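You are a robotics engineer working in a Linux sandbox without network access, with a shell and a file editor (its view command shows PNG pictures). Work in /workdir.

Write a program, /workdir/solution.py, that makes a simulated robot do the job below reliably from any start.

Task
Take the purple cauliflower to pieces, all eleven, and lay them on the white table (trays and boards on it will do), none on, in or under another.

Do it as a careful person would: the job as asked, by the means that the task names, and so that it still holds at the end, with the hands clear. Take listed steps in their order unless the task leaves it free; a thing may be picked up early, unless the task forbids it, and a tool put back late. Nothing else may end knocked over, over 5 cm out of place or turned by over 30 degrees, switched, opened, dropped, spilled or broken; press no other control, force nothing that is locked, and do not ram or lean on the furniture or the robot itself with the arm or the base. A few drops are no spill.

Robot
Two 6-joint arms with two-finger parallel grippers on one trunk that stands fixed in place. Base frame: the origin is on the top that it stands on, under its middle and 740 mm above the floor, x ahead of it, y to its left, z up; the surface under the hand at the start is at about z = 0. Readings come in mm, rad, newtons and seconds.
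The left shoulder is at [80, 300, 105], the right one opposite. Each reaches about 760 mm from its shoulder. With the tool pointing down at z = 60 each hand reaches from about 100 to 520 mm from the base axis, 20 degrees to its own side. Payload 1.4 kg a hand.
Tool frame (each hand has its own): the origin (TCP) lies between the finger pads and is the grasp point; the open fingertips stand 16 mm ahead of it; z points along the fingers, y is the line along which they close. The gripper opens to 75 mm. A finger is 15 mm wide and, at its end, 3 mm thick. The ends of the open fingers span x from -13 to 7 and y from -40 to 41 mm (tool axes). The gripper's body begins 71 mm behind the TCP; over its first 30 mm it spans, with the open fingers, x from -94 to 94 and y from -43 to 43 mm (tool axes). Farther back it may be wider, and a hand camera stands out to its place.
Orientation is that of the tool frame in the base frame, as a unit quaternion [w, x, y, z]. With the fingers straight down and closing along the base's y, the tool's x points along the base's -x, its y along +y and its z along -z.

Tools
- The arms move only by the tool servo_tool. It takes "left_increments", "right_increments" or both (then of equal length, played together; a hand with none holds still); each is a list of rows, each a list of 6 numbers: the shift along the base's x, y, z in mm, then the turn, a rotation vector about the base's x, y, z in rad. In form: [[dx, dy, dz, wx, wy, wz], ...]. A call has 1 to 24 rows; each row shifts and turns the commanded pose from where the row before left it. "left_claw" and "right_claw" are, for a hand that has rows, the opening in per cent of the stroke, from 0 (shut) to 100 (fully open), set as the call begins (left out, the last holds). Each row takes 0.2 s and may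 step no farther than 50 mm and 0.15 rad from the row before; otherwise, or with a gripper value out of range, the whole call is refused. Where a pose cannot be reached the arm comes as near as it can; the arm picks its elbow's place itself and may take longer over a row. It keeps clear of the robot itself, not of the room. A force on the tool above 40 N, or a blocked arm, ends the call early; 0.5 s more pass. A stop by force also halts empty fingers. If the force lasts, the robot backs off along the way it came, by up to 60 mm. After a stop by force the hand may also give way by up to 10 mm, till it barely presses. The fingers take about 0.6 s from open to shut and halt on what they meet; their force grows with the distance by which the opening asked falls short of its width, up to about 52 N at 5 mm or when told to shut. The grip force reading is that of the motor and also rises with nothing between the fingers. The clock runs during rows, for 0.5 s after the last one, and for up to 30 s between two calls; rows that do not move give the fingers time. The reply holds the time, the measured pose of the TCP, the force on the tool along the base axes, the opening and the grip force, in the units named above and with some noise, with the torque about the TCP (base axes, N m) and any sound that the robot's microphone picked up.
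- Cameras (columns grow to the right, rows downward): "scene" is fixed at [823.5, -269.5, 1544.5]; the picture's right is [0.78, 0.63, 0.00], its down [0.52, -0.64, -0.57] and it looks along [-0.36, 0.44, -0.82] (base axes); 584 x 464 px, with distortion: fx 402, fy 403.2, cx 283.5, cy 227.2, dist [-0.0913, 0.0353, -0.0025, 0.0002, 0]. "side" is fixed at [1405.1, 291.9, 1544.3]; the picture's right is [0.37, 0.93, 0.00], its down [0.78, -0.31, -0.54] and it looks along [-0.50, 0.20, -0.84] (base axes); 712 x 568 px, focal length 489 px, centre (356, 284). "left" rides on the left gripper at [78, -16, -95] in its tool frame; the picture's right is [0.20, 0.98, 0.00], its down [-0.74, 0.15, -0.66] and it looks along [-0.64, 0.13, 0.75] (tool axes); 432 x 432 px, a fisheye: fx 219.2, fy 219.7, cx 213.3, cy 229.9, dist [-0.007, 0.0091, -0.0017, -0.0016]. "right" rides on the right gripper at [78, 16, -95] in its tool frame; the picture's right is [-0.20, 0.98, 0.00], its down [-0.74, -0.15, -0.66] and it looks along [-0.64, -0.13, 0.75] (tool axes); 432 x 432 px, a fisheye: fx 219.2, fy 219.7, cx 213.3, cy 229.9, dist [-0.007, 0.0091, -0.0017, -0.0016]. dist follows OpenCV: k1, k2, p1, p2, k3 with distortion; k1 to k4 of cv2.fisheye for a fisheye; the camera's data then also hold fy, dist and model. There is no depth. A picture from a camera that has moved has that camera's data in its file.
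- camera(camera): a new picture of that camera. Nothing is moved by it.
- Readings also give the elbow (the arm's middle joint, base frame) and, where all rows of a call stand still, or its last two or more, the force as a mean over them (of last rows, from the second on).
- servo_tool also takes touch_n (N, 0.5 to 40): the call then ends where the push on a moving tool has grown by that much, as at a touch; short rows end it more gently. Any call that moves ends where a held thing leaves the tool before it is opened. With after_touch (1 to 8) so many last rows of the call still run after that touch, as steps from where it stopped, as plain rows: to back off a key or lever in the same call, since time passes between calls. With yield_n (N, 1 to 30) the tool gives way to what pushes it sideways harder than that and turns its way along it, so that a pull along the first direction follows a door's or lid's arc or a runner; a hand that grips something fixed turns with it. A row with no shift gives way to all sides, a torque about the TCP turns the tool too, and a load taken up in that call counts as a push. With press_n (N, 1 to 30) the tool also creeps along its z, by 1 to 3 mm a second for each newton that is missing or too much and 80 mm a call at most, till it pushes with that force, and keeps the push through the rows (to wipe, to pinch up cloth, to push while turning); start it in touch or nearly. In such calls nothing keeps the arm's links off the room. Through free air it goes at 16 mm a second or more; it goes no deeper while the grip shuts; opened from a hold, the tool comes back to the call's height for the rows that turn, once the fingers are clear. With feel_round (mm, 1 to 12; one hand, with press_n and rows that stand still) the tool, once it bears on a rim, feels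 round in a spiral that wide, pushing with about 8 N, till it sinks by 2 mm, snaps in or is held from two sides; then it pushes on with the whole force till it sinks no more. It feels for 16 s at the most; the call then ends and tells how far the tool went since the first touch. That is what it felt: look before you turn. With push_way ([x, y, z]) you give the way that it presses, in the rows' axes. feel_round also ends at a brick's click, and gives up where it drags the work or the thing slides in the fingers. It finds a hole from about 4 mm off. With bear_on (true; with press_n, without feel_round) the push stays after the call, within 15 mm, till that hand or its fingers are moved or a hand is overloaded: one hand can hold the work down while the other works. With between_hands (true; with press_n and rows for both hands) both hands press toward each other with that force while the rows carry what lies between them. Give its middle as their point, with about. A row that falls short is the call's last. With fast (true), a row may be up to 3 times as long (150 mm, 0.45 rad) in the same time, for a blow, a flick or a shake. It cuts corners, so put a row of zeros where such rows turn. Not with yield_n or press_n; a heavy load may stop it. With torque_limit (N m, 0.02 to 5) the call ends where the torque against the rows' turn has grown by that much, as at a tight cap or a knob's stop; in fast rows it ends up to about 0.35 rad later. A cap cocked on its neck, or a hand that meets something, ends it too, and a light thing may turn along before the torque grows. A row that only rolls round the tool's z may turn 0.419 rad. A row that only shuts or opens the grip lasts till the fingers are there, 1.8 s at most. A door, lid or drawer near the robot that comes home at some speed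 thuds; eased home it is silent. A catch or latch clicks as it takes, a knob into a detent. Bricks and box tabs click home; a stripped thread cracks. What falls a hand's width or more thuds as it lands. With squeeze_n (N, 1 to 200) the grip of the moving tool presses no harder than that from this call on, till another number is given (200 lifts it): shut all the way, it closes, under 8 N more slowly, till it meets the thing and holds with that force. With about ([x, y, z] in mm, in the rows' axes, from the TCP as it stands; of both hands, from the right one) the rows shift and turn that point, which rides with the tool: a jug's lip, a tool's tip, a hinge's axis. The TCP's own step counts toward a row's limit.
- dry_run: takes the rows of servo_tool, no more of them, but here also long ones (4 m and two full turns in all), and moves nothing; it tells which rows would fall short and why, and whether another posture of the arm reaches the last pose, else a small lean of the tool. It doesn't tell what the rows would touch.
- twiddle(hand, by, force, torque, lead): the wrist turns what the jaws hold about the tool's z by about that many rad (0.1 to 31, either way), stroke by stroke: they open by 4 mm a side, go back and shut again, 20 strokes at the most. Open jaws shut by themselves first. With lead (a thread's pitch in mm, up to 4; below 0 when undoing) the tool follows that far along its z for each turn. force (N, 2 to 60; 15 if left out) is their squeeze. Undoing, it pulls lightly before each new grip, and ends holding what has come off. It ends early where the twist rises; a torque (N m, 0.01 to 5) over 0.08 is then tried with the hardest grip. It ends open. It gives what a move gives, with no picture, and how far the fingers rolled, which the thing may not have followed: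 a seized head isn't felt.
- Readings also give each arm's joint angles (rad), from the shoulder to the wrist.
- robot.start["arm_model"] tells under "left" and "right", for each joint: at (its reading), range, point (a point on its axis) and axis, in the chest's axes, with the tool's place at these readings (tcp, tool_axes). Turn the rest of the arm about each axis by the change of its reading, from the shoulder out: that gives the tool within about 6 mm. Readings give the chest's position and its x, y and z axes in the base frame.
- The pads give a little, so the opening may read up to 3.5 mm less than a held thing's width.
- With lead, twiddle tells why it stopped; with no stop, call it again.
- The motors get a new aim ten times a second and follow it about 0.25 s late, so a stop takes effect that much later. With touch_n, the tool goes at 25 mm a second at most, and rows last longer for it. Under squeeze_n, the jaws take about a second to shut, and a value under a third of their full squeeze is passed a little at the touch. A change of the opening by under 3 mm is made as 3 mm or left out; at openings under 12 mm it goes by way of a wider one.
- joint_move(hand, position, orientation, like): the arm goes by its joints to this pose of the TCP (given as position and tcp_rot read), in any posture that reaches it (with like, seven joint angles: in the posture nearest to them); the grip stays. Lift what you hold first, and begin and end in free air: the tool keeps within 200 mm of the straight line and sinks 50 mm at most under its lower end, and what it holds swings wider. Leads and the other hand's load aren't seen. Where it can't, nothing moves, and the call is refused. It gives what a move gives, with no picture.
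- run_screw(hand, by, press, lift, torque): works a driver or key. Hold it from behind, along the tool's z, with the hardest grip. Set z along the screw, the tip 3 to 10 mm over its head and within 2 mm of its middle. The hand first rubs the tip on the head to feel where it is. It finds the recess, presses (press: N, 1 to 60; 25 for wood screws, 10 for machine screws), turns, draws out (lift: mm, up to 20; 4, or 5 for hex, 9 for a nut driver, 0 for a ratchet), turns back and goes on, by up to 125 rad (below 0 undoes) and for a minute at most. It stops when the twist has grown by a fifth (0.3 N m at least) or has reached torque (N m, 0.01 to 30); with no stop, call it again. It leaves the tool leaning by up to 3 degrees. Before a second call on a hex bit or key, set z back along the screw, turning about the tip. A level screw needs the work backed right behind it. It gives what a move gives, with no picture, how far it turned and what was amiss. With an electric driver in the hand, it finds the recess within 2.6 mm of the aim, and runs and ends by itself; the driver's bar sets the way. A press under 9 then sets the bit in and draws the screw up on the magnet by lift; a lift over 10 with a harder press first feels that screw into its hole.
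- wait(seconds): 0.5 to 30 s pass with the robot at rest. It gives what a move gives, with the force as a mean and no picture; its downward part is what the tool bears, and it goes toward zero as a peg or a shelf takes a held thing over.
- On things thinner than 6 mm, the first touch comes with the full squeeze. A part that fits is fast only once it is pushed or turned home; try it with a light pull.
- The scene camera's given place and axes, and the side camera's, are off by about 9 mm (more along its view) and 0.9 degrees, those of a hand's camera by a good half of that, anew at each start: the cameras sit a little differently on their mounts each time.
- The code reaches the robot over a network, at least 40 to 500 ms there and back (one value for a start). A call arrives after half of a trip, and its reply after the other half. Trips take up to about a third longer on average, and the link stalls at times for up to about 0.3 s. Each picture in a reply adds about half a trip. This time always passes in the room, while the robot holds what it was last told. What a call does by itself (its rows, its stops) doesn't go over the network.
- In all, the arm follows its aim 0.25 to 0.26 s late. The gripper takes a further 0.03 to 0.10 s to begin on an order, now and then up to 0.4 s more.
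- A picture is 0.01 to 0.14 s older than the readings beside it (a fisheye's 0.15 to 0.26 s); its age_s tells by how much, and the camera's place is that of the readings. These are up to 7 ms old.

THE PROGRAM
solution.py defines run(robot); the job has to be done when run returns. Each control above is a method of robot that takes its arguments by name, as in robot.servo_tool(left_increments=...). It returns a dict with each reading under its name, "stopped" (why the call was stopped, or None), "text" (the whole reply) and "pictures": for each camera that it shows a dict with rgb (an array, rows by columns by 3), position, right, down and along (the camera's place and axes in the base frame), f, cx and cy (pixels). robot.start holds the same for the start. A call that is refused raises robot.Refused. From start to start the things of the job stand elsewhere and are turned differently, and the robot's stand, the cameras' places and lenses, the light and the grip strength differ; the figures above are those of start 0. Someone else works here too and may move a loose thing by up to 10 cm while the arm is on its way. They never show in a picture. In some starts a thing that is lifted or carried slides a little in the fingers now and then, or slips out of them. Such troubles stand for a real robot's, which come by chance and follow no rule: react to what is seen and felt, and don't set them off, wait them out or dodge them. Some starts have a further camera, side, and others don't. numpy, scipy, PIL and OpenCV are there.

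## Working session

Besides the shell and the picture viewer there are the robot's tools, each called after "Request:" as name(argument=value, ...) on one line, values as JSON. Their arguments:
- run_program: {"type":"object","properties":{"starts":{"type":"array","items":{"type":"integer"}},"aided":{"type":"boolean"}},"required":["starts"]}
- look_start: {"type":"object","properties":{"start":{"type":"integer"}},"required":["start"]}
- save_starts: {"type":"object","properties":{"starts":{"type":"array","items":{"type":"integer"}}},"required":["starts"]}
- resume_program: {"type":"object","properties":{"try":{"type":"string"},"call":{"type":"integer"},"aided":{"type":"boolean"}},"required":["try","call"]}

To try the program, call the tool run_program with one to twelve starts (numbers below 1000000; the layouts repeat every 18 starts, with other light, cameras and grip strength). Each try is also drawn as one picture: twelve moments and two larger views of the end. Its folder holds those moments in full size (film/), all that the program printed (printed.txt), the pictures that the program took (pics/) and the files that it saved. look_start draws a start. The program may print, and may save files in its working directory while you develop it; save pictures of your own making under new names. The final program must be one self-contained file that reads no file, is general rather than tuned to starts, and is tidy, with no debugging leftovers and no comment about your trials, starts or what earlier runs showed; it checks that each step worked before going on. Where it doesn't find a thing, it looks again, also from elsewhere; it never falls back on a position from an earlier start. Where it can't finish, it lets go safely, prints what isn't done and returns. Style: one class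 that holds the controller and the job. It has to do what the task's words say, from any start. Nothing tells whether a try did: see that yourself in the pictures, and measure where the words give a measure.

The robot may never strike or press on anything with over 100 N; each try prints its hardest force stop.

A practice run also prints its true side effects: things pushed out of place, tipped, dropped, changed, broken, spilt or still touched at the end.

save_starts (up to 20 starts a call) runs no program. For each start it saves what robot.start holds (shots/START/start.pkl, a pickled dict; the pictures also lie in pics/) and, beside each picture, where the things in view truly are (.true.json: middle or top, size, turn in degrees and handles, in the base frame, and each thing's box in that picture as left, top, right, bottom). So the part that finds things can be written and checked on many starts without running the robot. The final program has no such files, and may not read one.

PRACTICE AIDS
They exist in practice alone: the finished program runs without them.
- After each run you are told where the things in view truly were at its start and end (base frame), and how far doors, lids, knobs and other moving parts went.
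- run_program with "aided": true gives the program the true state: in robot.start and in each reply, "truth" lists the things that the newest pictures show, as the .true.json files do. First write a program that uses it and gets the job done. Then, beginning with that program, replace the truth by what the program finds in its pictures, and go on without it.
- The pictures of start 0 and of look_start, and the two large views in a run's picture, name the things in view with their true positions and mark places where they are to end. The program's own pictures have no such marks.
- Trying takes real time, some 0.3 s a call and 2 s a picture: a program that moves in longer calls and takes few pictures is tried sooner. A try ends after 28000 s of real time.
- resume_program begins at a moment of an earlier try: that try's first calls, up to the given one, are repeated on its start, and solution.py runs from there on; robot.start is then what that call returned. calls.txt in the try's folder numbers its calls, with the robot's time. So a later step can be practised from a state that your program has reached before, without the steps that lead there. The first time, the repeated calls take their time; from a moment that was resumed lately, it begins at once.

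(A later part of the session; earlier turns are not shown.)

Request:
run_program(starts=[30,31,32,33,34,35,36,37,38,39,40,41])

```text
start 30: the program ran to its end; ended at 1096 s after 630 calls; force stops 0; side effects: none; picture: runs/133_start30/film.png
truly, at the start (base frame, mm): white table top [331.0, 45.0, 0.0], turned -180.0 degrees; purple cauliflower middle [360.0, -97.0, 31.0], turned -171.0 degrees; purple floret middle [299.0, -107.0, 30.0], turned -171.0 degrees; purple floret middle [310.0, -104.0, 55.0], turned -171.0 degrees; purple floret middle [307.0, -81.0, 33.0], turned -171.0 degrees; purple floret middle [335.0, -101.0, 71.0], turned -171.0 degrees; purple floret middle [328.0, -78.0, 56.0], turned -171.0 degrees; purple floret middle [330.0, -62.0, 32.0], turned -171.0 degrees; purple floret middle [361.0, -90.0, 67.0], turned -171.0 degrees; purple floret middle [356.0, -63.0, 38.0], turned -171.0 degrees; purple floret middle [379.0, -91.0, 55.0], turned -171.0 degrees; purple floret middle [376.0, -72.0, 35.0], turned -171.0 degrees; yellow parts board middle [337.0, -83.0, 6.0], turned 9.0 degrees
truly, at the end (base frame, mm): white table top [331.0, 45.0, 0.0], turned -180.0 degrees; purple cauliflower middle [460.0, 229.0, 8.0], turned -13.0 degrees; purple floret middle [176.0, 125.0, 22.0], turned -151.0 degrees; purple floret middle [159.0, -96.0, 14.0], turned -130.0 degrees; purple floret middle [544.0, 4.0, 16.0], turned 35.0 degrees; purple floret middle [395.0, -232.0, 12.0], turned -112.0 degrees; purple floret middle [430.0, 135.0, 19.0], turned -140.0 degrees; purple floret middle [209.0, 42.0, 27.0], turned 65.0 degrees; purple floret middle [310.0, -274.0, 14.0], turned 124.0 degrees; purple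 floret middle [579.0, -241.0, 13.0], turned -62.0 degrees; purple floret middle [499.0, -93.0, 14.0], turned 160.0 degrees; purple floret middle [325.0, -130.0, 32.0], turned 46.0 degrees; yellow parts board middle [337.0, -83.0, 6.0], turned 9.0 degrees

start 31: the program ran to its end; ended at 870 s after 491 calls; force stops 0; side effects: cf core is still touched; picture: runs/133_start31/film.png
truly, at the start (base frame, mm): white table top [345.0, -31.0, 0.0], turned 90.0 degrees; purple cauliflower middle [201.0, 0.0, 31.0], turned 98.0 degrees; purple floret middle [192.0, 62.0, 30.0], turned 98.0 degrees; purple floret middle [195.0, 51.0, 55.0], turned 98.0 degrees; purple floret middle [218.0, 53.0, 33.0], turned 98.0 degrees; purple floret middle [198.0, 25.0, 71.0], turned 98.0 degrees; purple floret middle [221.0, 32.0, 56.0], turned 98.0 degrees; purple floret middle [236.0, 30.0, 32.0], turned 98.0 degrees; purple floret middle [208.0, -1.0, 67.0], turned 98.0 degrees; purple floret middle [235.0, 4.0, 38.0], turned 98.0 degrees; purple floret middle [207.0, -19.0, 55.0], turned 98.0 degrees; yellow parts board middle [216.0, 23.0, 6.0], turned -82.0 degrees
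truly, at the end (base frame, mm): white table top [345.0, -31.0, 0.0], turned 90.0 degrees; purple cauliflower middle [315.0, 2.0, 113.0], turned -79.0 degrees; purple floret middle [211.0, 375.0, 11.0], turned -112.0 degrees; purple floret middle [428.0, -148.0, 14.0], turned 123.0 degrees; purple floret middle [594.0, -260.0, 26.0], turned -18.0 degrees; purple floret middle [361.0, 133.0, 27.0], turned 147.0 degrees; purple floret middle [433.0, -49.0, 15.0], turned -76.0 degrees; purple floret middle [553.0, 96.0, 13.0], turned 48.0 degrees; purple floret middle [528.0, -236.0, 26.0], turned -86.0 degrees; purple floret middle [349.0, -123.0, 13.0], turned 148.0 degrees; purple floret middle [344.0, -239.0, 15.0], turned -72.0 degrees; purple floret middle [564.0, -135.0, 20.0], turned 31.0 degrees; yellow parts board middle [216.0, 24.0, 6.0], turned -82.0 degrees
truly, parts that move: brown mailer right front ear turns from 90 (shut) to 0 (open) degrees: -0 at the start, -0 to -0 on the way, -0 at the end; window handle turns from 0 (shut) to 90 (open) degrees: 0 at the start, 0 to 0 on the way, 0 at the end

start 32: the program ran to its end; ended at 1080 s after 498 calls; force stops 0; side effects: none; picture: runs/133_start32/film.png
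truly, at the start (base frame, mm): white table top [345.0, -31.0, 0.0], turned 90.0 degrees; purple cauliflower middle [201.0, -46.0, 31.0], turned 95.0 degrees; purple floret middle [196.0, 16.0, 30.0], turned 95.0 degrees; purple floret middle [198.0, 5.0, 55.0], turned 95.0 degrees; purple floret middle [221.0, 6.0, 33.0], turned 95.0 degrees; purple floret middle [199.0, -21.0, 71.0], turned 95.0 degrees; purple floret middle [223.0, -15.0, 56.0], turned 95.0 degrees; purple floret middle [238.0, -18.0, 32.0], turned 95.0 degrees; purple floret middle [209.0, -47.0, 67.0], turned 95.0 degrees; purple floret middle [235.0, -44.0, 38.0], turned 95.0 degrees; purple floret middle [206.0, -65.0, 55.0], turned 95.0 degrees; purple floret middle [225.0, -63.0, 35.0], turned 95.0 degrees; yellow parts board middle [217.0, -23.0, 6.0], turned -85.0 degrees
truly, at the end (base frame, mm): white table top [345.0, -31.0, 0.0], turned 90.0 degrees; purple cauliflower middle [320.0, 244.0, 8.0], turned -23.0 degrees; purple floret middle [153.0, -33.0, 34.0], turned -155.0 degrees; purple floret middle [288.0, 47.0, 26.0], turned 150.0 degrees; purple floret middle [225.0, -97.0, 28.0], turned -161.0 degrees; purple floret middle [455.0, 292.0, 12.0], turned -149.0 degrees; purple floret middle [351.0, -37.0, 16.0], turned -80.0 degrees; purple floret middle [518.0, -95.0, 27.0], turned 23.0 degrees; purple floret middle [461.0, -243.0, 26.0], turned -83.0 degrees; purple floret middle [408.0, -137.0, 13.0], turned -39.0 degrees; purple floret middle [351.0, -229.0, 21.0], turned -85.0 degrees; purple floret middle [540.0, -214.0, 8.0], turned 32.0 degrees; yellow parts board middle [217.0, -23.0, 6.0], turned -85.0 degrees

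start 33: the program ran to its end; ended at 1033 s after 512 calls; force stops 0; side effects: none; picture: runs/133_start33/film.png
truly, at the start (base frame, mm): white table top [345.0, -81.0, 0.0], turned 90.0 degrees; purple cauliflower middle [194.0, -41.0, 31.0], turned 95.0 degrees; purple floret middle [190.0, 21.0, 30.0], turned 95.0 degrees; purple floret middle [192.0, 10.0, 55.0], turned 95.0 degrees; purple floret middle [215.0, 11.0, 33.0], turned 95.0 degrees; purple floret middle [193.0, -16.0, 71.0], turned 95.0 degrees; purple floret middle [217.0, -10.0, 56.0], turned 95.0 degrees; purple floret middle [232.0, -13.0, 32.0], turned 95.0 degrees; purple floret middle [202.0, -42.0, 67.0], turned 95.0 degrees; purple floret middle [229.0, -39.0, 38.0], turned 95.0 degrees; purple floret middle [199.0, -60.0, 55.0], turned 95.0 degrees; purple floret middle [218.0, -58.0, 35.0], turned 95.0 degrees; yellow parts board middle [211.0, -19.0, 6.0], turned -85.0 degrees
truly, at the end (base frame, mm): white table top [345.0, -81.0, 0.0], turned 90.0 degrees; purple cauliflower middle [319.0, 239.0, 8.0], turned -19.0 degrees; purple floret middle [271.0, -89.0, 34.0], turned -178.0 degrees; purple floret middle [359.0, -224.0, 14.0], turned 180.0 degrees; purple floret middle [359.0, 57.0, 26.0], turned -139.0 degrees; purple floret middle [439.0, 256.0, 12.0], turned -136.0 degrees; purple floret middle [366.0, -55.0, 16.0], turned -90.0 degrees; purple floret middle [553.0, -105.0, 27.0], turned 11.0 degrees; purple floret middle [480.0, -279.0, 14.0], turned 162.0 degrees; purple floret middle [236.0, -200.0, 13.0], turned -36.0 degrees; purple floret middle [562.0, -226.0, 14.0], turned 144.0 degrees; purple floret middle [437.0, -157.0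, 8.0], turned 46.0 degrees; yellow parts board middle [211.0, -18.0, 6.0], turned -85.0 degrees

start 34: the program ran to its end; ended at 463 s after 181 calls; force stops 0; side effects: none; picture: runs/133_start34/film.png
truly, at the start (base frame, mm): white table top [345.0, -31.0, 0.0], turned 90.0 degrees; purple cauliflower middle [199.0, 7.0, 31.0], turned 107.0 degrees; purple floret middle [180.0, 66.0, 30.0], turned 107.0 degrees; purple floret middle [185.0, 56.0, 55.0], turned 107.0 degrees; purple floret middle [207.0, 62.0, 33.0], turned 107.0 degrees; purple floret middle [192.0, 31.0, 71.0], turned 107.0 degrees; purple floret middle [214.0, 42.0, 56.0], turned 107.0 degrees; purple floret middle [229.0, 42.0, 32.0], turned 107.0 degrees; purple floret middle [206.0, 7.0, 67.0], turned 107.0 degrees; purple floret middle [232.0, 16.0, 38.0], turned 107.0 degrees; purple floret middle [207.0, -11.0, 55.0], turned 107.0 degrees; purple floret middle [225.0, -5.0, 35.0], turned 107.0 degrees; yellow parts board middle [210.0, 32.0, 6.0], turned -73.0 degrees
truly, at the end (base frame, mm): white table top [345.0, -31.0, 0.0], turned 90.0 degrees; purple cauliflower middle [94.0, 55.0, 31.0], turned 169.0 degrees; purple floret middle [34.0, 67.0, 20.0], turned 169.0 degrees; purple floret middle [41.0, 65.0, 47.0], turned 169.0 degrees; purple floret middle [50.0, 89.0, 27.0], turned 169.0 degrees; purple floret middle [326.0, 159.0, 14.0], turned -174.0 degrees; purple floret middle [66.0, 84.0, 53.0], turned 169.0 degrees; purple floret middle [77.0, 99.0, 31.0], turned 169.0 degrees; purple floret middle [91.0, 61.0, 67.0], turned 169.0 degrees; purple floret middle [100.0, 88.0, 41.0], turned 169.0 degrees; purple floret middle [110.0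, 54.0, 57.0], turned 169.0 degrees; purple floret middle [116.0, 73.0, 39.0], turned 169.0 degrees; yellow parts board middle [209.0, 34.0, 6.0], turned -73.0 degrees

start 35: the program ran to its end; ended at 789 s after 377 calls; force stops 0; side effects: none; picture: runs/133_start35/film.png
truly, at the start (base frame, mm): white table top [345.0, 69.0, 0.0], turned 90.0 degrees; purple cauliflower middle [187.0, -8.0, 31.0], turned 104.0 degrees; purple floret middle [171.0, 52.0, 30.0], turned 104.0 degrees; purple floret middle [176.0, 42.0, 55.0], turned 104.0 degrees; purple floret middle [198.0, 46.0, 33.0], turned 104.0 degrees; purple floret middle [181.0, 16.0, 71.0], turned 104.0 degrees; purple floret middle [203.0, 26.0, 56.0], turned 104.0 degrees; purple floret middle [219.0, 26.0, 32.0], turned 104.0 degrees; purple floret middle [195.0, -8.0, 67.0], turned 104.0 degrees; purple floret middle [220.0, -1.0, 38.0], turned 104.0 degrees; purple floret middle [195.0, -26.0, 55.0], turned 104.0 degrees; purple floret middle [213.0, -21.0, 35.0], turned 104.0 degrees; yellow parts board middle [199.0, 17.0, 6.0], turned -76.0 degrees; vinegar cruet middle [275.0, -690.0, 46.0], turned 90.0 degrees
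truly, at the end (base frame, mm): white table top [345.0, 69.0, 0.0], turned 90.0 degrees; purple cauliflower middle [519.0, -207.0, 19.0], turned -143.0 degrees; purple floret middle [470.0, -245.0, 18.0], turned -143.0 degrees; purple floret middle [597.0, -281.0, 14.0], turned 127.0 degrees; purple floret middle [465.0, -218.0, 21.0], turned -143.0 degrees; purple floret middle [306.0, 161.0, 14.0], turned 167.0 degrees; purple floret middle [482.0, -205.0, 44.0], turned -143.0 degrees; purple floret middle [476.0, -190.0, 20.0], turned -143.0 degrees; purple floret middle [437.0, -313.0, 14.0], turned 91.0 degrees; purple floret middle [333.0, -153.0, 16.0], turned 170.0 degrees; purple floret middle [328.0, -256.0, 14.0], turned -69.0 degrees; purple floret middle [716.0, -130.0, 22.0], turned 52.0 degrees; yellow parts board middle [199.0, 17.0, 6.0], turned -76.0 degrees
truly, parts that move: window handle turns from 0 (shut) to 90 (open) degrees: 0 at the start, 0 to 0 on the way, 0 at the end

start 36: the program ran to its end; ended at 525 s after 284 calls; force stops 0; side effects: none; picture: runs/133_start36/film.png
truly, at the start (base frame, mm): white table top [468.0, -45.0, 0.0], turned 0.0 degrees; purple cauliflower middle [436.0, 103.0, 31.0], turned 4.0 degrees; purple floret middle [498.0, 108.0, 30.0], turned 4.0 degrees; purple floret middle [487.0, 105.0, 55.0], turned 4.0 degrees; purple floret middle [488.0, 82.0, 33.0], turned 4.0 degrees; purple floret middle [461.0, 104.0, 71.0], turned 4.0 degrees; purple floret middle [467.0, 81.0, 56.0], turned 4.0 degrees; purple floret middle [464.0, 65.0, 32.0], turned 4.0 degrees; purple floret middle [435.0, 95.0, 67.0], turned 4.0 degrees; purple floret middle [438.0, 69.0, 38.0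], turned 4.0 degrees; purple floret middle [417.0, 98.0, 55.0], turned 4.0 degrees; purple floret middle [419.0, 80.0, 35.0], turned 4.0 degrees; yellow parts board middle [458.0, 87.0, 6.0], turned -176.0 degrees; nut mill body middle [475.0, -245.0, -189.0], turned 180.0 degrees; crank middle [334.0, 90.0, -228.0], turned -180.0 degrees; green hopper middle [360.0, -95.0, -220.0], turned 180.0 degrees
truly, at the end (base frame, mm): white table top [468.0, -45.0, 0.0], turned 0.0 degrees; purple cauliflower middle [297.0, -60.0, 48.0], turned 22.0 degrees; purple floret middle [341.0, -41.0, 87.0], turned 22.0 degrees; purple floret middle [350.0, -55.0, 64.0], turned 22.0 degrees; purple floret middle [337.0, -26.0, 64.0], turned 22.0 degrees; purple floret middle [475.0, 260.0, 13.0], turned -76.0 degrees; purple floret middle [337.0, -42.0, 38.0], turned 22.0 degrees; purple floret middle [319.0, -20.0, 42.0], turned 22.0 degrees; purple floret middle [320.0, -71.0, 21.0], turned 22.0 degrees; purple floret middle [304.0, -35.0, 25.0], turned 22.0 degrees; purple floret middle [298.0, -74.0, 20.0], turned 22.0 degrees; purple floret middle [287.0, -49.0, 23.0], turned 22.0 degrees; yellow parts board middle [459.0, 87.0, 6.0], turned -176.0 degrees
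truly, parts that move: window handle turns from 0 (shut) to 90 (open) degrees: 0 at the start, 0 to 0 on the way, 0 at the end

start 37: the program ran to its end; ended at 976 s after 442 calls; force stops 0; side effects: cf core is still touched; picture: runs/133_start37/film.png
truly, at the start (base frame, mm): white table top [345.0, -31.0, 0.0], turned 90.0 degrees; purple cauliflower middle [187.0, -32.0, 31.0], turned 87.0 degrees; purple floret middle [191.0, 30.0, 30.0], turned 87.0 degrees; purple floret middle [191.0, 19.0, 55.0], turned 87.0 degrees; purple floret middle [189.0, -7.0, 71.0], turned 87.0 degrees; purple floret middle [194.0, -34.0, 67.0], turned 87.0 degrees; purple floret middle [189.0, -52.0, 55.0], turned 87.0 degrees; purple floret middle [208.0, -52.0, 35.0], turned 87.0 degrees; crank knob middle [305.0, -250.0, -222.0], turned 90.0 degrees; yellow parts board middle [206.0, -12.0, 6.0], turned -93.0 degrees; grinding ring middle [310.0, 195.0, -231.0], turned -90.0 degrees; green hopper middle [395.0, -140.0, -220.0], turned -90.0 degrees; feed paddle middle [310.0, 115.0, -231.0], turned -90.0 degrees; blue parts board middle [305.0, -165.0, -244.0], turned -90.0 degrees; bearing wheel middle [220.0, 195.0, -233.0], turned -90.0 degrees; blue parts board middle [305.0, 115.0, -231.0], turned -90.0 degrees
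truly, at the end (base frame, mm): white table top [345.0, -31.0, 0.0], turned 90.0 degrees; purple cauliflower middle [454.0, -8.0, 121.0], turned 10.0 degrees; purple floret middle [512.0, 2.0, 103.0], turned 10.0 degrees; purple floret middle [348.0, 133.0, 14.0], turned 80.0 degrees; purple floret middle [564.0, -166.0, 26.0], turned 0.0 degrees; purple floret middle [445.0, 248.0, 14.0], turned -168.0 degrees; purple floret middle [458.0, -160.0, 28.0], turned -108.0 degrees; purple floret middle [724.0, -307.0, 20.0], turned 73.0 degrees; purple floret middle [511.0, -256.0, 20.0], turned -80.0 degrees; purple floret middle [308.0, -246.0, 24.0], turned 12.0 degrees; purple floret middle [377.0, -251.0, 14.0], turned 133.0 degrees; purple floret middle [718.0, -127.0, 12.0], turned 24.0 degrees; yellow parts board middle [206.0, -12.0, 6.0], turned -93.0 degrees; green hopper middle [395.0, -140.0, -220.0], turned -90.0 degrees; feed paddle middle [310.0, 115.0, -231.0], turned -90.0 degrees; hopper lid middle [305.0, -85.0, -229.0], turned -90.0 degrees
truly, parts that move: window handle turns from 0 (shut) to 90 (open) degrees: 0 at the start, 0 to 0 on the way, 0 at the end

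start 38: the program ran to its end; ended at 448 s after 234 calls; force stops 0; side effects: floret p7 broken; picture: runs/133_start38/film.png
truly, at the start (base frame, mm): white table top [345.0, -31.0, 0.0], turned 90.0 degrees; purple cauliflower middle [202.0, -36.0, 31.0], turned 114.0 degrees; purple floret middle [177.0, 21.0, 30.0], turned 114.0 degrees; purple floret middle [183.0, 11.0, 55.0], turned 114.0 degrees; purple floret middle [204.0, 20.0, 33.0], turned 114.0 degrees; purple floret middle [193.0, -13.0, 71.0], turned 114.0 degrees; purple floret middle [213.0, 0.0, 56.0], turned 114.0 degrees; purple floret middle [228.0, 3.0, 32.0], turned 114.0 degrees; purple floret middle [210.0, -35.0, 67.0], turned 114.0 degrees; purple floret middle [234.0, -23.0, 38.0], turned 114.0 degrees; purple floret middle [213.0, -52.0, 55.0], turned 114.0 degrees; purple floret middle [231.0, -44.0, 35.0], turned 114.0 degrees; yellow parts board middle [210.0, -9.0, 6.0], turned -66.0 degrees
truly, at the end (base frame, mm): white table top [345.0, -31.0, 0.0], turned 90.0 degrees; purple cauliflower middle [226.0, -89.0, 32.0], turned 125.0 degrees; purple floret middle [190.0, -38.0, 30.0], turned 125.0 degrees; purple floret middle [198.0, -46.0, 55.0], turned 125.0 degrees; purple floret middle [217.0, -34.0, 33.0], turned 125.0 degrees; purple floret middle [72.0, -41.0, 22.0], turned 93.0 degrees; purple floret middle [229.0, -51.0, 56.0], turned 125.0 degrees; purple floret middle [244.0, -46.0, 32.0], turned 125.0 degrees; purple floret middle [233.0, -86.0, 67.0], turned 125.0 degrees; purple floret middle [255.0, -70.0, 38.0], turned 125.0 degrees; purple floret middle [241.0, -103.0, 55.0], turned 126.0 degrees; purple floret middle [255.0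, -92.0, 35.0], turned 125.0 degrees; yellow parts board middle [210.0, -10.0, 6.0], turned -66.0 degrees

start 39: the program ran to its end; ended at 365 s after 174 calls; force stops 0; side effects: cf core is still touched; picture: runs/133_start39/film.png
truly, at the start (base frame, mm): white table top [345.0, 69.0, 0.0], turned 90.0 degrees; purple cauliflower middle [195.0, 64.0, 31.0], turned 93.0 degrees; purple floret middle [192.0, 126.0, 30.0], turned 93.0 degrees; purple floret middle [194.0, 115.0, 55.0], turned 93.0 degrees; purple floret middle [217.0, 115.0, 33.0], turned 93.0 degrees; purple floret middle [194.0, 89.0, 71.0], turned 93.0 degrees; purple floret middle [218.0, 93.0, 56.0], turned 93.0 degrees; purple floret middle [233.0, 90.0, 32.0], turned 93.0 degrees; purple floret middle [203.0, 62.0, 67.0], turned 93.0 degrees; purple floret middle [229.0, 64.0, 38.0], turned 93.0 degrees; purple floret middle [199.0, 44.0, 55.0], turned 93.0 degrees; purple floret middle [218.0, 46.0, 35.0], turned 93.0 degrees; yellow parts board middle [212.0, 85.0, 6.0], turned -87.0 degrees; grinding ring middle [310.0, 295.0, -231.0], turned -90.0 degrees; blue parts board middle [305.0, 215.0, -231.0], turned -90.0 degrees; bearing wheel middle [220.0, 295.0, -233.0], turned -90.0 degrees
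truly, at the end (base frame, mm): white table top [345.0, 69.0, 0.0], turned 90.0 degrees; purple cauliflower middle [396.0, 9.0, 81.0], turned -61.0 degrees; purple floret middle [415.0, -23.0, 32.0], turned -61.0 degrees; purple floret middle [389.0, -13.0, 30.0], turned -61.0 degrees; purple floret middle [416.0, 4.0, 30.0], turned -61.0 degrees; purple floret middle [342.0, 200.0, 14.0], turned 157.0 degrees; purple floret middle [414.0, 30.0, 44.0], turned -61.0 degrees; purple floret middle [365.0, 21.0, 66.0], turned -61.0 degrees; purple floret middle [400.0, 39.0, 65.0], turned -61.0 degrees; purple floret middle [370.0, 25.0, 87.0], turned -61.0 degrees; purple floret middle [394.0, 38.0, 86.0], turned -61.0 degrees; yellow parts board middle [212.0, 86.0, 6.0], turned -87.0 degrees; hopper lid middle [305.0, 15.0, -229.0], turned -90.0 degrees; blue parts board middle [305.0, -65.0, -244.0], turned -90.0 degrees; catch drawer middle [235.0, 130.0, -222.0], turned -90.0 degrees; crank middle [210.0, -66.0, -228.0], turned -90.0 degrees

start 40: the program ran to its end; ended at 894 s after 482 calls; force stops 0; side effects: cf core is still touched; picture: runs/133_start40/film.png
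truly, at the start (base frame, mm): white table top [345.0, -31.0, 0.0], turned 90.0 degrees; purple cauliflower middle [179.0, -9.0, 31.0], turned 85.0 degrees; purple floret middle [184.0, 53.0, 30.0], turned 85.0 degrees; purple floret middle [184.0, 41.0, 55.0], turned 85.0 degrees; purple floret middle [207.0, 39.0, 33.0], turned 85.0 degrees; purple floret middle [181.0, 16.0, 71.0], turned 85.0 degrees; purple floret middle [205.0, 17.0, 56.0], turned 85.0 degrees; purple floret middle [220.0, 12.0, 32.0], turned 85.0 degrees; purple floret middle [186.0, -12.0, 67.0], turned 85.0 degrees; purple floret middle [213.0, -13.0, 38.0], turned 85.0 degrees; purple floret middle [180.0, -29.0, 55.0], turned 85.0 degrees; purple floret middle [199.0, -30.0, 35.0], turned 85.0 degrees; crank knob middle [305.0, -250.0, -222.0], turned 90.0 degrees; yellow parts board middle [198.0, 10.0, 6.0], turned -95.0 degrees; grinding ring middle [310.0, 195.0, -231.0], turned -90.0 degrees; green hopper middle [395.0, -140.0, -220.0], turned -90.0 degrees
truly, at the end (base frame, mm): white table top [345.0, -31.0, 0.0], turned 90.0 degrees; purple cauliflower middle [500.0, -7.0, 126.0], turned 19.0 degrees; purple floret middle [555.0, 13.0, 104.0], turned 19.0 degrees; purple floret middle [586.0, -210.0, 21.0], turned -17.0 degrees; purple floret middle [552.0, -14.0, 108.0], turned 19.0 degrees; purple floret middle [263.0, 186.0, 14.0], turned 170.0 degrees; purple floret middle [407.0, -39.0, 16.0], turned -96.0 degrees; purple floret middle [243.0, 62.0, 25.0], turned 39.0 degrees; purple floret middle [424.0, -243.0, 20.0], turned -82.0 degrees; purple floret middle [208.0, -79.0, 25.0], turned -8.0 degrees; purple floret middle [298.0, -213.0, 14.0], turned 142.0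 degrees; purple floret middle [456.0, -152.0, 8.0], turned 51.0 degrees; yellow parts board middle [198.0, 10.0, 6.0], turned -95.0 degrees; green hopper middle [395.0, -140.0, -220.0], turned -90.0 degrees; hopper lid middle [305.0, -85.0, -229.0], turned -90.0 degrees; blue parts board middle [305.0, 115.0, -231.0], turned -90.0 degrees
truly, parts that move: window handle turns from 0 (shut) to 90 (open) degrees: 0 at the start, 0 to 0 on the way, 0 at the end

start 41: the program ran to its end; ended at 779 s after 392 calls; force stops 0; side effects: none; picture: runs/133_start41/film.png
truly, at the start (base frame, mm): white table top [345.0, -131.0, 0.0], turned 90.0 degrees; purple cauliflower middle [193.0, -142.0, 31.0], turned 93.0 degrees; purple floret middle [189.0, -81.0, 30.0], turned 93.0 degrees; purple floret middle [192.0, -92.0, 55.0], turned 93.0 degrees; purple floret middle [215.0, -91.0, 33.0], turned 93.0 degrees; purple floret middle [192.0, -118.0, 71.0], turned 93.0 degrees; purple floret middle [216.0, -113.0, 56.0], turned 93.0 degrees; purple floret middle [231.0, -116.0, 32.0], turned 93.0 degrees; purple floret middle [200.0, -144.0, 67.0], turned 93.0 degrees; purple floret middle [227.0, -142.0, 38.0], turned 93.0 degrees; purple floret middle [197.0, -162.0, 55.0], turned 93.0 degrees; purple floret middle [216.0, -161.0, 35.0], turned 93.0 degrees; yellow parts board middle [210.0, -121.0, 6.0], turned -87.0 degrees
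truly, at the end (base frame, mm): white table top [345.0, -131.0, 0.0], turned 90.0 degrees; purple cauliflower middle [533.0, 73.0, 27.0], turned -62.0 degrees; purple floret middle [561.0, 18.0, 25.0], turned -62.0 degrees; purple floret middle [387.0, -249.0, 14.0], turned 175.0 degrees; purple floret middle [575.0, 38.0, 37.0], turned -62.0 degrees; purple floret middle [511.0, 252.0, 27.0], turned 168.0 degrees; purple floret middle [576.0, 65.0, 20.0], turned -62.0 degrees; purple floret middle [573.0, 66.0, 49.0], turned -62.0 degrees; purple floret middle [479.0, -284.0, 14.0], turned 118.0 degrees; purple floret middle [258.0, -269.0, 13.0], turned -15.0 degrees; purple floret middle [431.0, -133.0, 14.0], turned 164.0 degrees; purple floret middle [554.0, -185.0, 8.0], turned 37.0 degrees; yellow parts board middle [210.0, -121.0, 6.0], turned -87.0 degrees
```

```bash
cd /workdir; mkdir -p tmp/b133; cp tmp/f_d*.pkl tmp/m_d*.png tmp/b133/; for s in 30 31 32 33 34 35; do echo "== $s"; grep -v '^$' runs/133_start$s/printed.txt | sed 's/took [^|]*| //; s/ | /|/g; s/Trouble: the/T:/; s/ t[0-9]* / /' | cut -c1-330; done
```

```text
== 30
key d9241
@0 ABCDEFGHIJK: new 345,-119|id l 345,-119,30 True 0.80 361,-116,12 yaw-172 up 0.00,0.00,1.00|cal 1,0,0,1,1,1 -1,0,0,3,1,1 mount 1:3,1,-4 2:8,2,-2|
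@8 ABCDEFGHIJK: Dr f0.4 s1 c0|25,-36,69/21,-2,76 g32|<pop>|w10 25,-30,58 g33|w12 27,-21,45 g33|see r 0.51 -12,4,-31 1° |new 435,33|lay 398,-248|
@37 ABCEFGHIJK: Sr f4.5 s-1 c5|-42,1,2/-42,-26,2 g24|see r 0.51 0,-1,2 1° |
@58 ABCEFGHIJK: st1 238,20,110 up0.8|Kl f0.0 s1|18,-16,-2/18,-16,40 g38|g37|hold 0.58 -1,-2,1 0,1,0° g37.0|
@83 ABCEFGHIJK: hold 0.62 -2,-2,1 0,1,0° g36.7|st5 457,62,162 up0.3|Gr f0.0 s1|-18,-12,63/8,-12,70 g23|<pop>|pull True F19 (17:14) g20,36|lay 291,-247|
@118 ABCEFHIJK: hold 0.70 -3,-1,1 -1,-1,0° g36.3|st6 405,1,122 up0.3|Br f0.0 s-1|71,-9,39/47,-11,65 g32|STOP row 4 (right hand): held thing left tool|pull True F25 (27:28) g11,37|lay 500,-217|
@157 ACEFHIJK: hold 0.56 0,2,1 -6,-2,-8° g36.7|st9 414,22,164 up0.4|Ir f0.0 s1|-35,-22,19/1,-20,36 g37|see r 0.49 -4,-2,6 1° |STOP row 4 (right hand): held thing left tool|pull True F17 (14:12) g0,37|T: floret slipped out of the fingers
@187 ACEFHIJK: hold 0.68 0,1,0 -7,-3,-7° g36.7|st10 405,36,188 up0.5|Ir f0.0 s1|-35,-24,19/2,-23,37 g38|see r 0.53 -6,-3,4 1° |STOP row 4 (right hand): held thing left tool|pull True F19 (17:15) g7,36|T: floret slipped out of the fingers
@216 ACEFHIJK: hold 0.58 -2,2,0 -9,-3,-3° g36.3|BACK|st3 532,-6,111 up1.0|Sr f2.1 s-1|-37,-3,4/-37,-3,29 g22|
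@241 ACEFHIJK: st1 531,-5,104 up0.9|Kl f0.0 s1|20,-16,0/20,-16,38 g36|g35|hold 0.48 -1,-1,1 -3,-1,2° g35.3|
@266 ACEFHIJK: hold 0.49 -2,-1,2 0,-1,1° g35.3|st10 425,26,186 up0.5|Ir f0.0 s1|-28,-16,13/4,-16,27 g32|<pop>|pull True F23 (21:18) g22,35|lay 510,-119|
@306 ACEFHJK: hold 0.78 -2,-1,1 -4,-2,2° g35.1|st12 339,15,170 up0.2|Jr f5.6 s1|-15,-37,3/-15,-37,41 g35|STOP row 4 (right hand): arm was blocked|pull False F0 (27:28) g35,35|T: floret does not come off
@340 ACEFHJK: hold 0.65 -2,-1,1 -4,-1,2° g35.1|st10 502,28,203 up0.5|Jr f2.4 s-1|-18,-34,7/-19,-34,47 g37|see r 0.36 0,0,0 0° BAD|<pop>|pull True F23 (21:23) g34,35|lay 307,-140|
@376 ACEFHK: hold 0.58 -1,-2,0 -5,-2,4° g35.1|st6 480,4,247 up0.5|Hr f0.0 s-1|-4,-43,1/-4,-43,57 g52|see r 0.34 0,0,0 0° BAD|pull False F0 (25:29) g52,35|T: floret does not come off
@413 ACEFHK: hold 0.47 -1,-1,1 -2,-1,0° g35.1|st7 334,-3,195 up0.5|Hr f0.4 s1|-7,-42,4/-7,-41,48 g41|<pop>|pull True F19 (17:19) g38,35|lay 584,-257|
@447 ACEFK: hold 0.63 -1,-1,0 -4,-1,1° g35.1|st6 246,64,253 up0.9|Er f0.4 s1|CENSUS BACEFK|see r 0.64 5,1,3 0° |4,-47,44/33,-26,51 g33|STOP row 3 (right hand): held thing left tool|<pop, thud>|pull True F27 (25:21) g0,35|T: floret slipped out of the fingers
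@480 BACEFK: hold 0.63 -2,-1,-1 -8,-2,3° g35.0|st6 363,77,111 up0.4|Br f0.0 s-1|CENSUS BACFK|66,-19,35/44,-20,60 g31|<pop>|pull True F8 (0:3) g27,35|new 360,-220 435,-103|lay 170,-90|
@511 ACFK: hold 0.61 -4,1,-1 -9,-5,2° g34.8|st6 401,34,270 up0.7|Fr f0.0 s-1|17,-47,5/18,-48,39 g31|see r 0.00 0,0,0 0° BAD|<pop>|pull True F21 (19:20) g29,35|lay 203,38|
@547 ACK: hold 0.52 -3,1,0 -8,-4,1° g34.6|st8 309,26,267 up1.0|Cr f1.8 s-1|48,-32,4/48,-31,40 g33|see r 0.00 0,0,0 0° BAD|<pop>|pull True F23 (21:19) g31,34|new 426,103|lay 510,-18|
@583 AK: hold 0.57 -4,0,0 -3,-4,-2° g34.4|st6 320,6,119 up0.3|Ar f0.4 s1|54,-17,2/54,-17,33 g28|see r 0.63 -9,-6,2 5° |<pop>|pull True F21 (19:20) g25,34|lay 174,121|
@621 K: 
@622 K: new 525,30|lay 464,234|
END @630 cpu73 K
== 31
key d872
@0 ABCDEFGHIJK: new 220,-3|id l 220,-3,30 True 0.63 165,-12,11 yaw98 up -0.01,-0.01,1.00|see r 0.70 33,-14,-4 5° |cal 0,0,1,3,-1,0 1,-1,1,4,1,-1 mount 3:11,3,-4 2:7,-4,-4|
@8 ABCDEFGHIJK: Dl f0.4 s1 c1|23,-36,71/20,-1,78 g33|w10 23,-31,64 g35|<pop>|w12 16,-23,60 g34|see l 0.51 -10,6,-31 3° |lay 337,146|
@37 ABCEFGHIJK: Sr f3.1 s1 c3|see r 0.37 0,0,0 0° BAD|-40,4,4/-40,-28,4 g30|see r 0.00 0,0,0 0° BAD|see r 0.53 12,6,-2 11° |
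@56 ABCEFGHIJK: STOP row 4 (right hand): held thing left tool|T: arm was stopped on its way
@60 ABCEFGHIJK: new 176,58|id l 176,58,30 True 0.73 167,18,10 yaw131 up -0.01,-0.00,1.00|
@64 ABCEFGHIJK: Sr f2.6 s1 c3|-36,-1,7/-36,-26,7 g22|see r 0.69 7,-4,1 1° |
@86 ABCEFGHIJK: see r 0.42 0,0,0 0° BAD|st1 429,-17,109 up1.0|Kl f0.0 s1|18,-16,0/18,-16,41 g38|g38|hold 0.58 0,-2,0 0,0,0° g37.6|
@111 ABCEFGHIJK: hold 0.54 -1,-2,1 2,0,0° g37.2|st5 162,24,200 up0.7|Gr f0.4 s1|-17,-15,69/8,-15,76 g23|<pop>|pull True F23 (21:19) g20,37|lay 498,-239|
@148 ABCEFHIJK: hold 0.58 -1,-2,-1 2,1,-2° g36.8|st6 315,82,133 up0.4|Br f0.0 s-1|71,-14,44/48,-16,69 g31|<pop>|pull True F21 (19:18) g27,36|lay 414,-174|
@184 ACEFHIJK: hold 0.70 -2,-1,-1 1,-2,-5° g36.4|st8 209,44,210 up0.8|Ir f0.0 s1|-33,-23,24/-5,-22,35 g27|STOP row 4 (right hand): held thing left tool|pull True F21 (19:18) g3,36|T: floret slipped out of the fingers
@214 ACEFHIJK: hold 0.50 -3,0,3 2,0,-5° g36.4|st8 385,51,152 up0.4|Ir f0.4 s1|-32,-26,12/4,-25,30 g37|<pop>|pull True F21 (19:16) g18,36|lay 324,-245|
@251 ACEFHJK: hold 0.64 -3,1,4 1,3,-2° g36.1|st12 381,16,173 up0.1|Jr f5.6 s1|-17,-37,2/-17,-37,40 g36|STOP row 4 (right hand): arm was blocked|pull False F0 (21:23) g35,36|T: floret does not come off
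@283 ACEFHJK: hold 0.43 -5,3,6 -5,8,1° g35.9|st10 476,75,256 up0.7|Jr f2.4 s-1|-20,-33,4/-20,-33,45 g38|see r 0.39 0,0,0 0° BAD|<pop>|pull True F21 (19:22) g34,36|lay 539,-140|
@318 ACEFHK: hold 0.48 -4,2,5 -7,9,1° g35.7|st6 494,20,227 up0.6|Hr f0.0 s-1|<pop>|-2,-43,4/-3,-43,53 g46|<thud>|<pop>|pull True F21 (19:23) g39,34|lay 310,-133|
@357 ACEFK: see l 0.49 7,2,4 13° |hold 0.49 0,5,2 -17,17,5° g34.2|st6 429,38,90 up0.4|Er f0.0 s1|CENSUS ACEK|1,-48,39/30,-26,46 g35|<pop>|pull True F21 (19:17) g30,33|lay 387,-59|
@394 ACK: hold 0.73 1,5,-2 -21,18,2° g33.3|st6 340,57,149 up0.6|Cr f0.0 s-1|45,-34,-2/44,-34,44 g43|<pop>|<pop, thud, thud>|pull True F21 (19:18) g31,33|lay 587,-258|
@433 AK: hold 0.61 1,4,-3 -21,16,0° g33.1|st5 307,74,135 up0.2|Ar f0.0 s1|see r 0.34 0,0,0 0° BAD|T: head is not where it was
@443 AK: see l 0.61 -3,-4,-3 5° |hold 0.61 -1,2,-6 -18,11,2° g33.1|st6 307,-9,121 up0.3|Ar f0.0 s1|see r 0.00 0,0,0 0° BAD|T: head is not where it was
@452 AK: hold 0.58 -1,2,-6 -19,11,2° g33.1|st6 342,23,140 up0.1|Ar f0.4 s1|see r 0.28 0,0,0 0° BAD|T: head is not where it was
@461 AK: hold 0.63 0,2,-6 -17,13,1° g33.1|st6 413,24,126 up0.2|Ar f0.4 s1|see r 0.47 -10,-129,46 1° |T: head is not as it was
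@470 AK: hold 0.67 0,4,-3 -21,15,1° g33.1|st6 325,9,123 up0.2|Ar f0.4 s1|see r 0.44 24,-28,3 6° |see r 0.31 0,0,0 0° BAD|see r 0.34 0,0,0 0° BAD|T: fingers met nothing
@491 AK: 
END @491 cpu66 AK
== 32
key d7714
@0 ABCDEFGHIJK: new 223,-21|id l 223,-21,30 True 0.61 183,-46,12 yaw95 up -0.00,-0.00,1.00|cal 0,0,0,0,-1,0 2,0,-1,-1,1,0 mount 3:-7,2,10 2:2,0,-4|
@8 ABCDEFGHIJK: Dl f0.4 s1 c0|21,-36,74/18,-3,81 g31|w10 16,-31,72 g31|w12 9,-25,70 g33|w12 5,-17,65 g34|w13 -2,-9,62 g34|w14 -12,-2,59 g34|<pop>|see l 0.42 -8,6,-42 7° |lay 461,255|
@43 ABCEFGHIJK: Sr f3.1 s1 c3|T: fingers met nothing
T: arm did not arrive
@63 ABCEFGHIJK: Sr f3.7 s1 c4|see r 0.00 0,0,0 0° BAD|-40,7,3/-40,-23,2 g27|T: grip is too shallow
@85 ABCEFGHIJK: new 168,0 422,293|id l 168,0,30 True 0.77 178,-32,13 yaw161 up -0.00,0.00,1.00|
@89 ABCEFGHIJK: Sr f3.7 s-1 c4|-40,2,2/-40,-24,2 g23|see r 0.68 2,0,-2 2° |
@109 ABCEFGHIJK: st1 258,-1,106 up0.8|Kl f0.0 s1|17,-14,-2/17,-15,39 g39|g38|hold 0.55 0,-2,-1 0,0,1° g37.6|
@133 ABCEFGHIJK: hold 0.60 0,-2,0 2,-1,1° g37.0|st6 196,48,186 up0.5|Gr f0.4 s1|-15,-16,64/10,-15,71 g23|<pop>|pull True F21 (19:19) g21,36|lay 457,-240|
@169 ABCEFHIJK: hold 0.56 -1,-1,0 1,0,-1° g36.0|st6 340,59,137 up0.4|Br f0.0 s-1|69,-16,35/46,-18,60 g31|STOP row 4 (right hand): held thing left tool|<pop, thud>|pull True F21 (19:18) g0,35|T: floret slipped out of the fingers
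@200 ABCEFHIJK: hold 0.63 0,-1,-2 -5,1,-1° g35.0|st6 355,76,120 up0.4|Br f0.4 s-1|CENSUS ACEFHIJK|T: head is not as it was
@209 ACEFHIJK: hold 0.69 -1,-1,-2 -4,0,-1° g35.0|st10 151,24,204 up0.6|Ir f0.4 s1|-31,-22,20/2,-21,35 g34|<pop>|pull True F21 (19:19) g20,35|lay 345,-217|
@243 ACEFHJK: hold 0.56 -3,1,2 -1,4,-3° g34.6|st12 347,-17,192 up0.4|Jr f5.6 s1|-18,-35,2/-18,-36,41 g36|STOP row 4 (right hand): arm was blocked|<pop>|pull True F19 (17:18) g34,35|lay 559,-205|
@275 ACEFHK: hold 0.45 0,0,-1 2,6,-4° g34.6|st7 316,33,244 up0.6|Hr f0.4 s1|-2,-44,4/-1,-45,49 g42|<pop>|pull True F21 (19:21) g39,35|lay 432,-135|
@310 ACEFK: hold 0.50 1,0,-2 4,8,-5° g34.6|st6 405,99,124 up0.4|Er f0.4 s1|see r 0.28 0,0,0 0° BAD|T: head is not where it was
@322 ACEFK: hold 0.75 1,-1,-2 -5,7,-2° g34.6|st7 433,52,106 up0.3|Er f0.4 s1|see r 0.52 1,-6,2 1° |6,-48,39/35,-25,46 g34|<pop>|pull True F21 (19:19) g31,34|new 501,-199 289,59|lay 369,-39|
@358 ACFK: hold 0.72 1,0,-2 -7,6,-3° g34.3|st7 416,62,281 up0.9|Fr f0.4 s-1|see r 0.40 0,0,0 0° BAD|see r 0.35 0,0,0 0° BAD|26,-47,-1/27,-47,34 g31|see r 0.00 0,0,0 0° BAD|<pop>|pull True F21 (19:19) g28,34|lay 535,-85|
@395 ACK: hold 0.48 -2,1,0 -2,7,-5° g34.3|st7 444,-36,140 up-0.1|Cr f0.0 s1|44,-34,2/43,-34,39 g34|<pop>|pull True F21 (19:20) g32,34|new 379,-144|lay 263,-86|
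@430 AK: hold 0.61 -4,1,0 0,7,-7° g34.3|st6 308,40,116 up0.1|Ar f0.0 s1|see r 0.63 4,-2,4 0° |56,-13,1/56,-13,32 g28|T: grip is too shallow
@453 AK: hold 0.70 0,1,-2 -10,5,-4° g34.0|st6 352,11,160 up0.0|Ar f0.0 s1|see r 0.67 5,-4,1 0° |57,-12,0/57,-12,29 g26|<pop>|pull True F27 (25:19) g24,33|lay 173,-25|
@489 K: 
@490 K: lay 328,259|
END @498 cpu59 K
== 33
key d7603
@0 ABCDEFGHIJK: new 210,-22|id l 210,-22,30 True 0.66 175,-42,12 yaw94 up -0.00,-0.00,1.00|cal -1,0,0,0,0,1 0,0,0,-1,-1,1 mount 3:9,5,-7 2:3,2,6|
@8 ABCDEFGHIJK: Dl f0.4 s1 c0|24,-35,70/20,-2,77 g31|<pop>|w10 21,-28,60 g33|w12 11,-20,54 g32|see l 0.47 -15,9,-29 2° |lay 456,253|
@33 ABCEFGHIJK: Sr f3.1 s1 c3|see r 0.41 0,0,0 0° BAD|see r 0.26 0,0,0 0° BAD|-36,3,4/-36,-22,3 g22|see r 0.54 6,4,-3 2° |STOP row 7 (right hand): held thing left tool|T: fingers slid off
@56 ABCEFGHIJK: new 190,-11|id l 190,-11,30 True 0.74 174,-51,9 yaw120 up -0.01,-0.01,1.00|
@60 ABCEFGHIJK: Sr f3.1 s1 c3|see r 0.49 6,-3,-3 0° |see r 0.40 0,0,0 0° BAD|-41,7,4/-42,-27,4 g31|STOP row 2 (right hand): held thing left tool|T: grip is too shallow
@81 ABCEFGHIJK: new 171,3|id l 171,3,30 True 0.80 169,-32,12 yaw141 up -0.01,0.00,1.00|
@85 ABCEFGHIJK: Sr f3.1 s-1 c3|-38,1,4/-38,-25,4 g22|see r 0.62 3,-2,-1 1° |
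@106 ABCEFGHIJK: st1 269,0,109 up0.8|Kl f0.0 s1|18,-15,-2/18,-15,39 g39|g38|hold 0.59 -2,-2,1 1,0,1° g37.7|
@130 ABCEFGHIJK: hold 0.66 -1,-2,0 1,0,1° g37.0|st6 273,67,205 up0.6|Gr f0.4 s1|-26,-16,68/12,-16,78 g37|<pop>|pull True F21 (19:20) g20,35|lay 473,-257|
@165 ABCEFHIJK: hold 0.57 -2,-1,-1 1,-2,-1° g35.1|st6 351,39,133 up0.4|Br f0.0 s-1|71,-18,39/47,-20,63 g31|<pop>|pull True F21 (19:18) g27,35|lay 371,-231|
@200 ACEFHIJK: hold 0.68 -3,0,-1 -2,-4,-3° g34.8|st8 450,56,154 up0.5|Ir f0.0 s1|-31,-20,11/5,-20,29 g37|<pop>|pull True F19 (17:16) g18,35|lay 578,-251|
@235 ACEFHJK: hold 0.72 -2,0,-2 -5,-5,-3° g34.7|st12 343,1,151 up0.0|Jr f5.6 s1|-16,-37,5/-16,-37,42 g34|<pop>|pull True F25 (23:23) g33,34|lay 446,-151|
@272 ACEFHK: hold 0.55 -3,1,1 -2,0,-3° g34.5|st7 313,27,221 up0.6|Hr f0.4 s1|-6,-42,5/-5,-42,49 g41|<pop>|pull True F21 (19:21) g38,34|lay 263,-194|
@308 ACEFK: hold 0.53 -1,0,-2 2,2,-4° g34.4|st7 430,85,148 up0.4|Er f0.0 s1|4,-46,41/32,-25,48 g33|<pop>|pull True F21 (19:18) g30,34|new 518,-201|lay 394,-53|
@343 ACFK: hold 0.73 -2,0,-2 -7,-2,-3° g34.3|st7 487,52,272 up0.6|Fr f0.4 s-1|22,-47,-3/23,-47,18 g18|T: grip is too shallow
@369 ACFK: hold 0.68 -1,0,-4 3,0,-6° g33.5|st8 298,27,288 up1.0|Fr f0.0 s-1|21,-46,5/21,-46,42 g34|<pop>|pull True F21 (19:21) g30,33|lay 549,-97|
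@405 ACK: hold 0.60 -1,-1,-6 4,1,-7° g33.4|st8 433,43,154 up-0.2|Cr f0.0 s1|see r 0.59 -27,11,17 13° |see r 0.53 5,-5,-1 1° |45,-33,1/45,-34,38 g34|<pop>|pull True F21 (19:20) g31,33|lay 376,53|
@442 AK: hold 0.54 -1,-1,-6 8,-1,-10° g33.3|st6 310,7,99 up0.2|Ar f0.4 s1|see r 0.58 -31,-9,7 3° |see r 0.52 4,-7,-1 1° |57,-10,3/56,-10,29 g23|T: grip is too shallow
@468 AK: see l 0.82 -2,7,7 19° |hold 0.82 -2,1,-4 -10,-3,-4° g33.2|st6 419,70,120 up0.1|Ar f0.0 s1|55,-13,5/55,-13,33 g26|<pop>|pull True F21 (19:19) g24,33|lay 282,-88|
@503 K: 
@504 K: new 331,3|lay 327,253|
END @512 cpu63 K
== 34
key d7125
@0 ABCDEFGHIJK: new 206,9|id l 206,9,30 True 0.73 169,2,11 yaw106 up -0.01,0.00,1.00|see r 0.42 -31,-10,0 3° |cal -2,1,0,2,0,0 3,0,-1,-3,0,0 mount 2:6,7,-5 2:0,-4,-2|
@8 ABCDEFGHIJK: Dl f0.0 s1 c0|22,-36,70/19,0,78 g34|w10 24,-31,66 g35|w12 26,-23,65 g35|w12 26,-17,63 g35|w13 28,-11,60 g35|w14 29,-5,58 g35|<pop>|see l 0.49 -4,8,-37 6° |lay 328,148|
@44 ABCEFGHIJK: Sr f3.1 s1 c3|see r 0.59 6,-2,-4 1° |-40,4,4/-40,-24,4 g25|STOP row 2 (right hand): held thing left tool|T: grip is too shallow
@65 ABCEFGHIJK: new 169,45|id l 169,45,30 True 0.78 155,7,11 yaw126 up -0.01,-0.01,1.00|
@69 ABCEFGHIJK: Sr f2.6 s1 c3|-43,5,6/-44,-31,6 g33|STOP row 2 (right hand): held thing left tool|T: grip is too shallow
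@87 ABCEFGHIJK: new 142,66|id l 142,66,30 True 0.78 152,33,12 yaw166 up 0.00,-0.01,1.00|
@91 ABCEFGHIJK: Sr f3.7 s1 c4|STOP row 7 (right hand): held thing left tool|-38,0,4/-38,-21,4 g18|T: grip is too shallow
@114 ABCEFGHIJK: new 110,66|id l 110,66,30 True 0.73 120,28,10 yaw167 up 0.05,0.01,1.00|
@118 ABCEFGHIJK: Sr f3.7 s1 c4|see r 0.35 0,0,0 0° BAD|-39,3,3/-39,-24,3 g24|STOP row 1 (right hand): held thing left tool|T: grip is too shallow
@141 ABCEFGHIJK: new 82,65|id l 82,65,30 True 0.70 89,29,11 yaw169 up -0.09,-0.05,0.99|
@145 ABCEFGHIJK: Sr f3.1 s-1 c3|see r 0.31 0,0,0 0° BAD|T: head is not where it was
@151 ABCEFGHIJK: new 80,62|id l 80,62,30 True 0.70 89,27,11 yaw169 up -0.09,-0.05,0.99|
@155 ABCEFGHIJK: Sr f3.1 s-1 c3|see r 0.17 0,0,0 0° BAD|T: head is not where it was
@161 ABCEFGHIJK: new 80,60|id l 80,60,30 True 0.69 86,27,10 yaw170 up -0.08,-0.04,1.00|
@165 ABCEFGHIJK: Sr f3.1 s-1 c3|see r 0.26 0,0,0 0° BAD|T: head is not where it was
@171 ABCEFGHIJK: new 78,57|id l 78,57,30 True 0.69 85,24,10 yaw170 up -0.07,-0.05,1.00|
@175 ABCEFGHIJK: Sr f3.1 s-1 c3|see r 0.27 0,0,0 0° BAD|T: head is not where it was
Not done: 9 florets are still on the core.
END @181 cpu92 ABCEFGHIJK
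== 35
key d5801
@0 ABCDEFGHIJK: new 189,10|id l 189,10,30 True 0.70 170,-7,12 yaw108 up 0.00,0.01,1.00|cal 0,1,-1,-1,1,0 2,1,-1,-2,1,0 mount 3:-4,-3,5 2:1,0,9|
@8 ABCDEFGHIJK: Dl f0.4 s1 c0|22,-36,71/19,-2,78 g32|w10 23,-32,64 g35|<pop>|w12 26,-23,54 g34|see l 0.41 -10,6,-34 6° |lay 326,149|
@38 ABCEFGHIJK: Sr f3.1 s1 c3|see r 0.38 0,0,0 0° BAD|-39,0,3/-39,-25,3 g22|see r 0.39 0,0,0 0° BAD|STOP row 1 (right hand): held thing left tool|T: fingers slid off
@58 ABCEFGHIJK: new 188,45|id l 188,45,30 True 0.77 172,8,11 yaw125 up -0.01,-0.00,1.00|
@62 ABCEFGHIJK: Sr f3.1 s1 c3|-40,-1,3/-40,-26,3 g22|see r 0.41 0,0,0 0° BAD|STOP row 6 (right hand): held thing left tool|T: fingers slid off
@84 ABCEFGHIJK: new 169,64|id l 169,64,30 True 0.80 171,29,12 yaw150 up -0.00,-0.00,1.00|
@88 ABCEFGHIJK: Sr f3.1 s-1 c3|-37,1,4/-37,-25,4 g23|see r 0.58 5,-1,-1 3° |
@107 ABCEFGHIJK: see r 0.65 4,2,-14 12° |st1 300,12,103 up0.7|Kl f0.0 s1|19,-16,-4/19,-16,38 g39|g38|hold 0.54 -3,0,3 1,0,1° g37.8|
@128 ABCEFGHIJK: hold 0.54 0,-1,0 2,0,0° g37.5|st7 447,42,146 up0.4|Gr f0.0 s1|-14,-15,64/11,-16,71 g23|<pop>|pull True F23 (21:18) g20,37|lay 455,-260|
@167 ABCEFHIJK: hold 0.71 0,-2,-2 -1,-1,-1° g36.7|st6 353,51,125 up0.4|Br f0.0 s-1|70,-14,36/47,-17,61 g31|<pop>|pull True F23 (21:19) g24,37|lay 559,-225|
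@204 ACEFHIJK: hold 0.73 0,0,-2 -6,-2,-8° g36.7|st8 435,74,143 up0.5|Ir f0.0 s1|-33,-19,20/-3,-19,35 g30|<pop>|pull True F21 (19:16) g22,37|lay 350,-251|
@241 ACEFHJK: hold 0.75 0,1,-2 -6,-3,-7° g36.7|st12 314,33,181 up0.2|Jr f5.6 s1|-20,-34,4/-20,-34,44 g37|STOP row 4 (right hand): held thing left tool|<pop, thud>|pull True F19 (17:20) g18,36|lay 485,-147|
@275 ACEFHK: see l 0.51 -6,3,3 4° |hold 0.51 -6,4,4 -4,0,-6° g36.4|st7 286,43,238 up0.6|Hr f0.4 s1|-5,-42,5/-5,-42,49 g41|<pop>|pull True F21 (19:21) g38,36|lay 352,-135|
@310 ACEFK: hold 0.52 -4,3,3 -3,2,-6° g36.1|st7 331,46,204 up0.7|Er f0.0 s1|4,-47,38/32,-26,45 g33|STOP row 4 (left hand): held thing left tool|<thud>|pull True F21 (19:17) g15,0|T: core slipped out of the fingers
@342 ACEFK: see r 0.00 0,0,0 0° BAD|st1 337,13,93 up0.9|Kl f0.0 s1|see l 0.27 0,0,0 0° BAD|T: head is not where it was
@354 ACEFK: new 505,-193|id r 505,-193,30 True 0.71 547,-214,-5 yaw-139 up -0.01,0.02,1.00|
@359 ACEFK: T: head is out of reach
@359 ACEFK: new 505,-193|id r 505,-193,30 True 0.74 545,-214,-5 yaw-138 up 0.00,0.01,1.00|
@365 ACEFK: T: head is out of reach
@365 ACEFK: new 505,-192|id r 505,-192,30 True 0.75 547,-215,-5 yaw-140 up -0.01,0.02,1.00|
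@371 ACEFK: T: head is out of reach
@371 ACEFK: new 504,-191|id r 504,-191,30 True 0.71 544,-212,-4 yaw-136 up 0.00,0.02,1.00|
@377 ACEFK: T: head is out of reach
@377 ACEFK: 
END @377 cpu68 ACEFK
```

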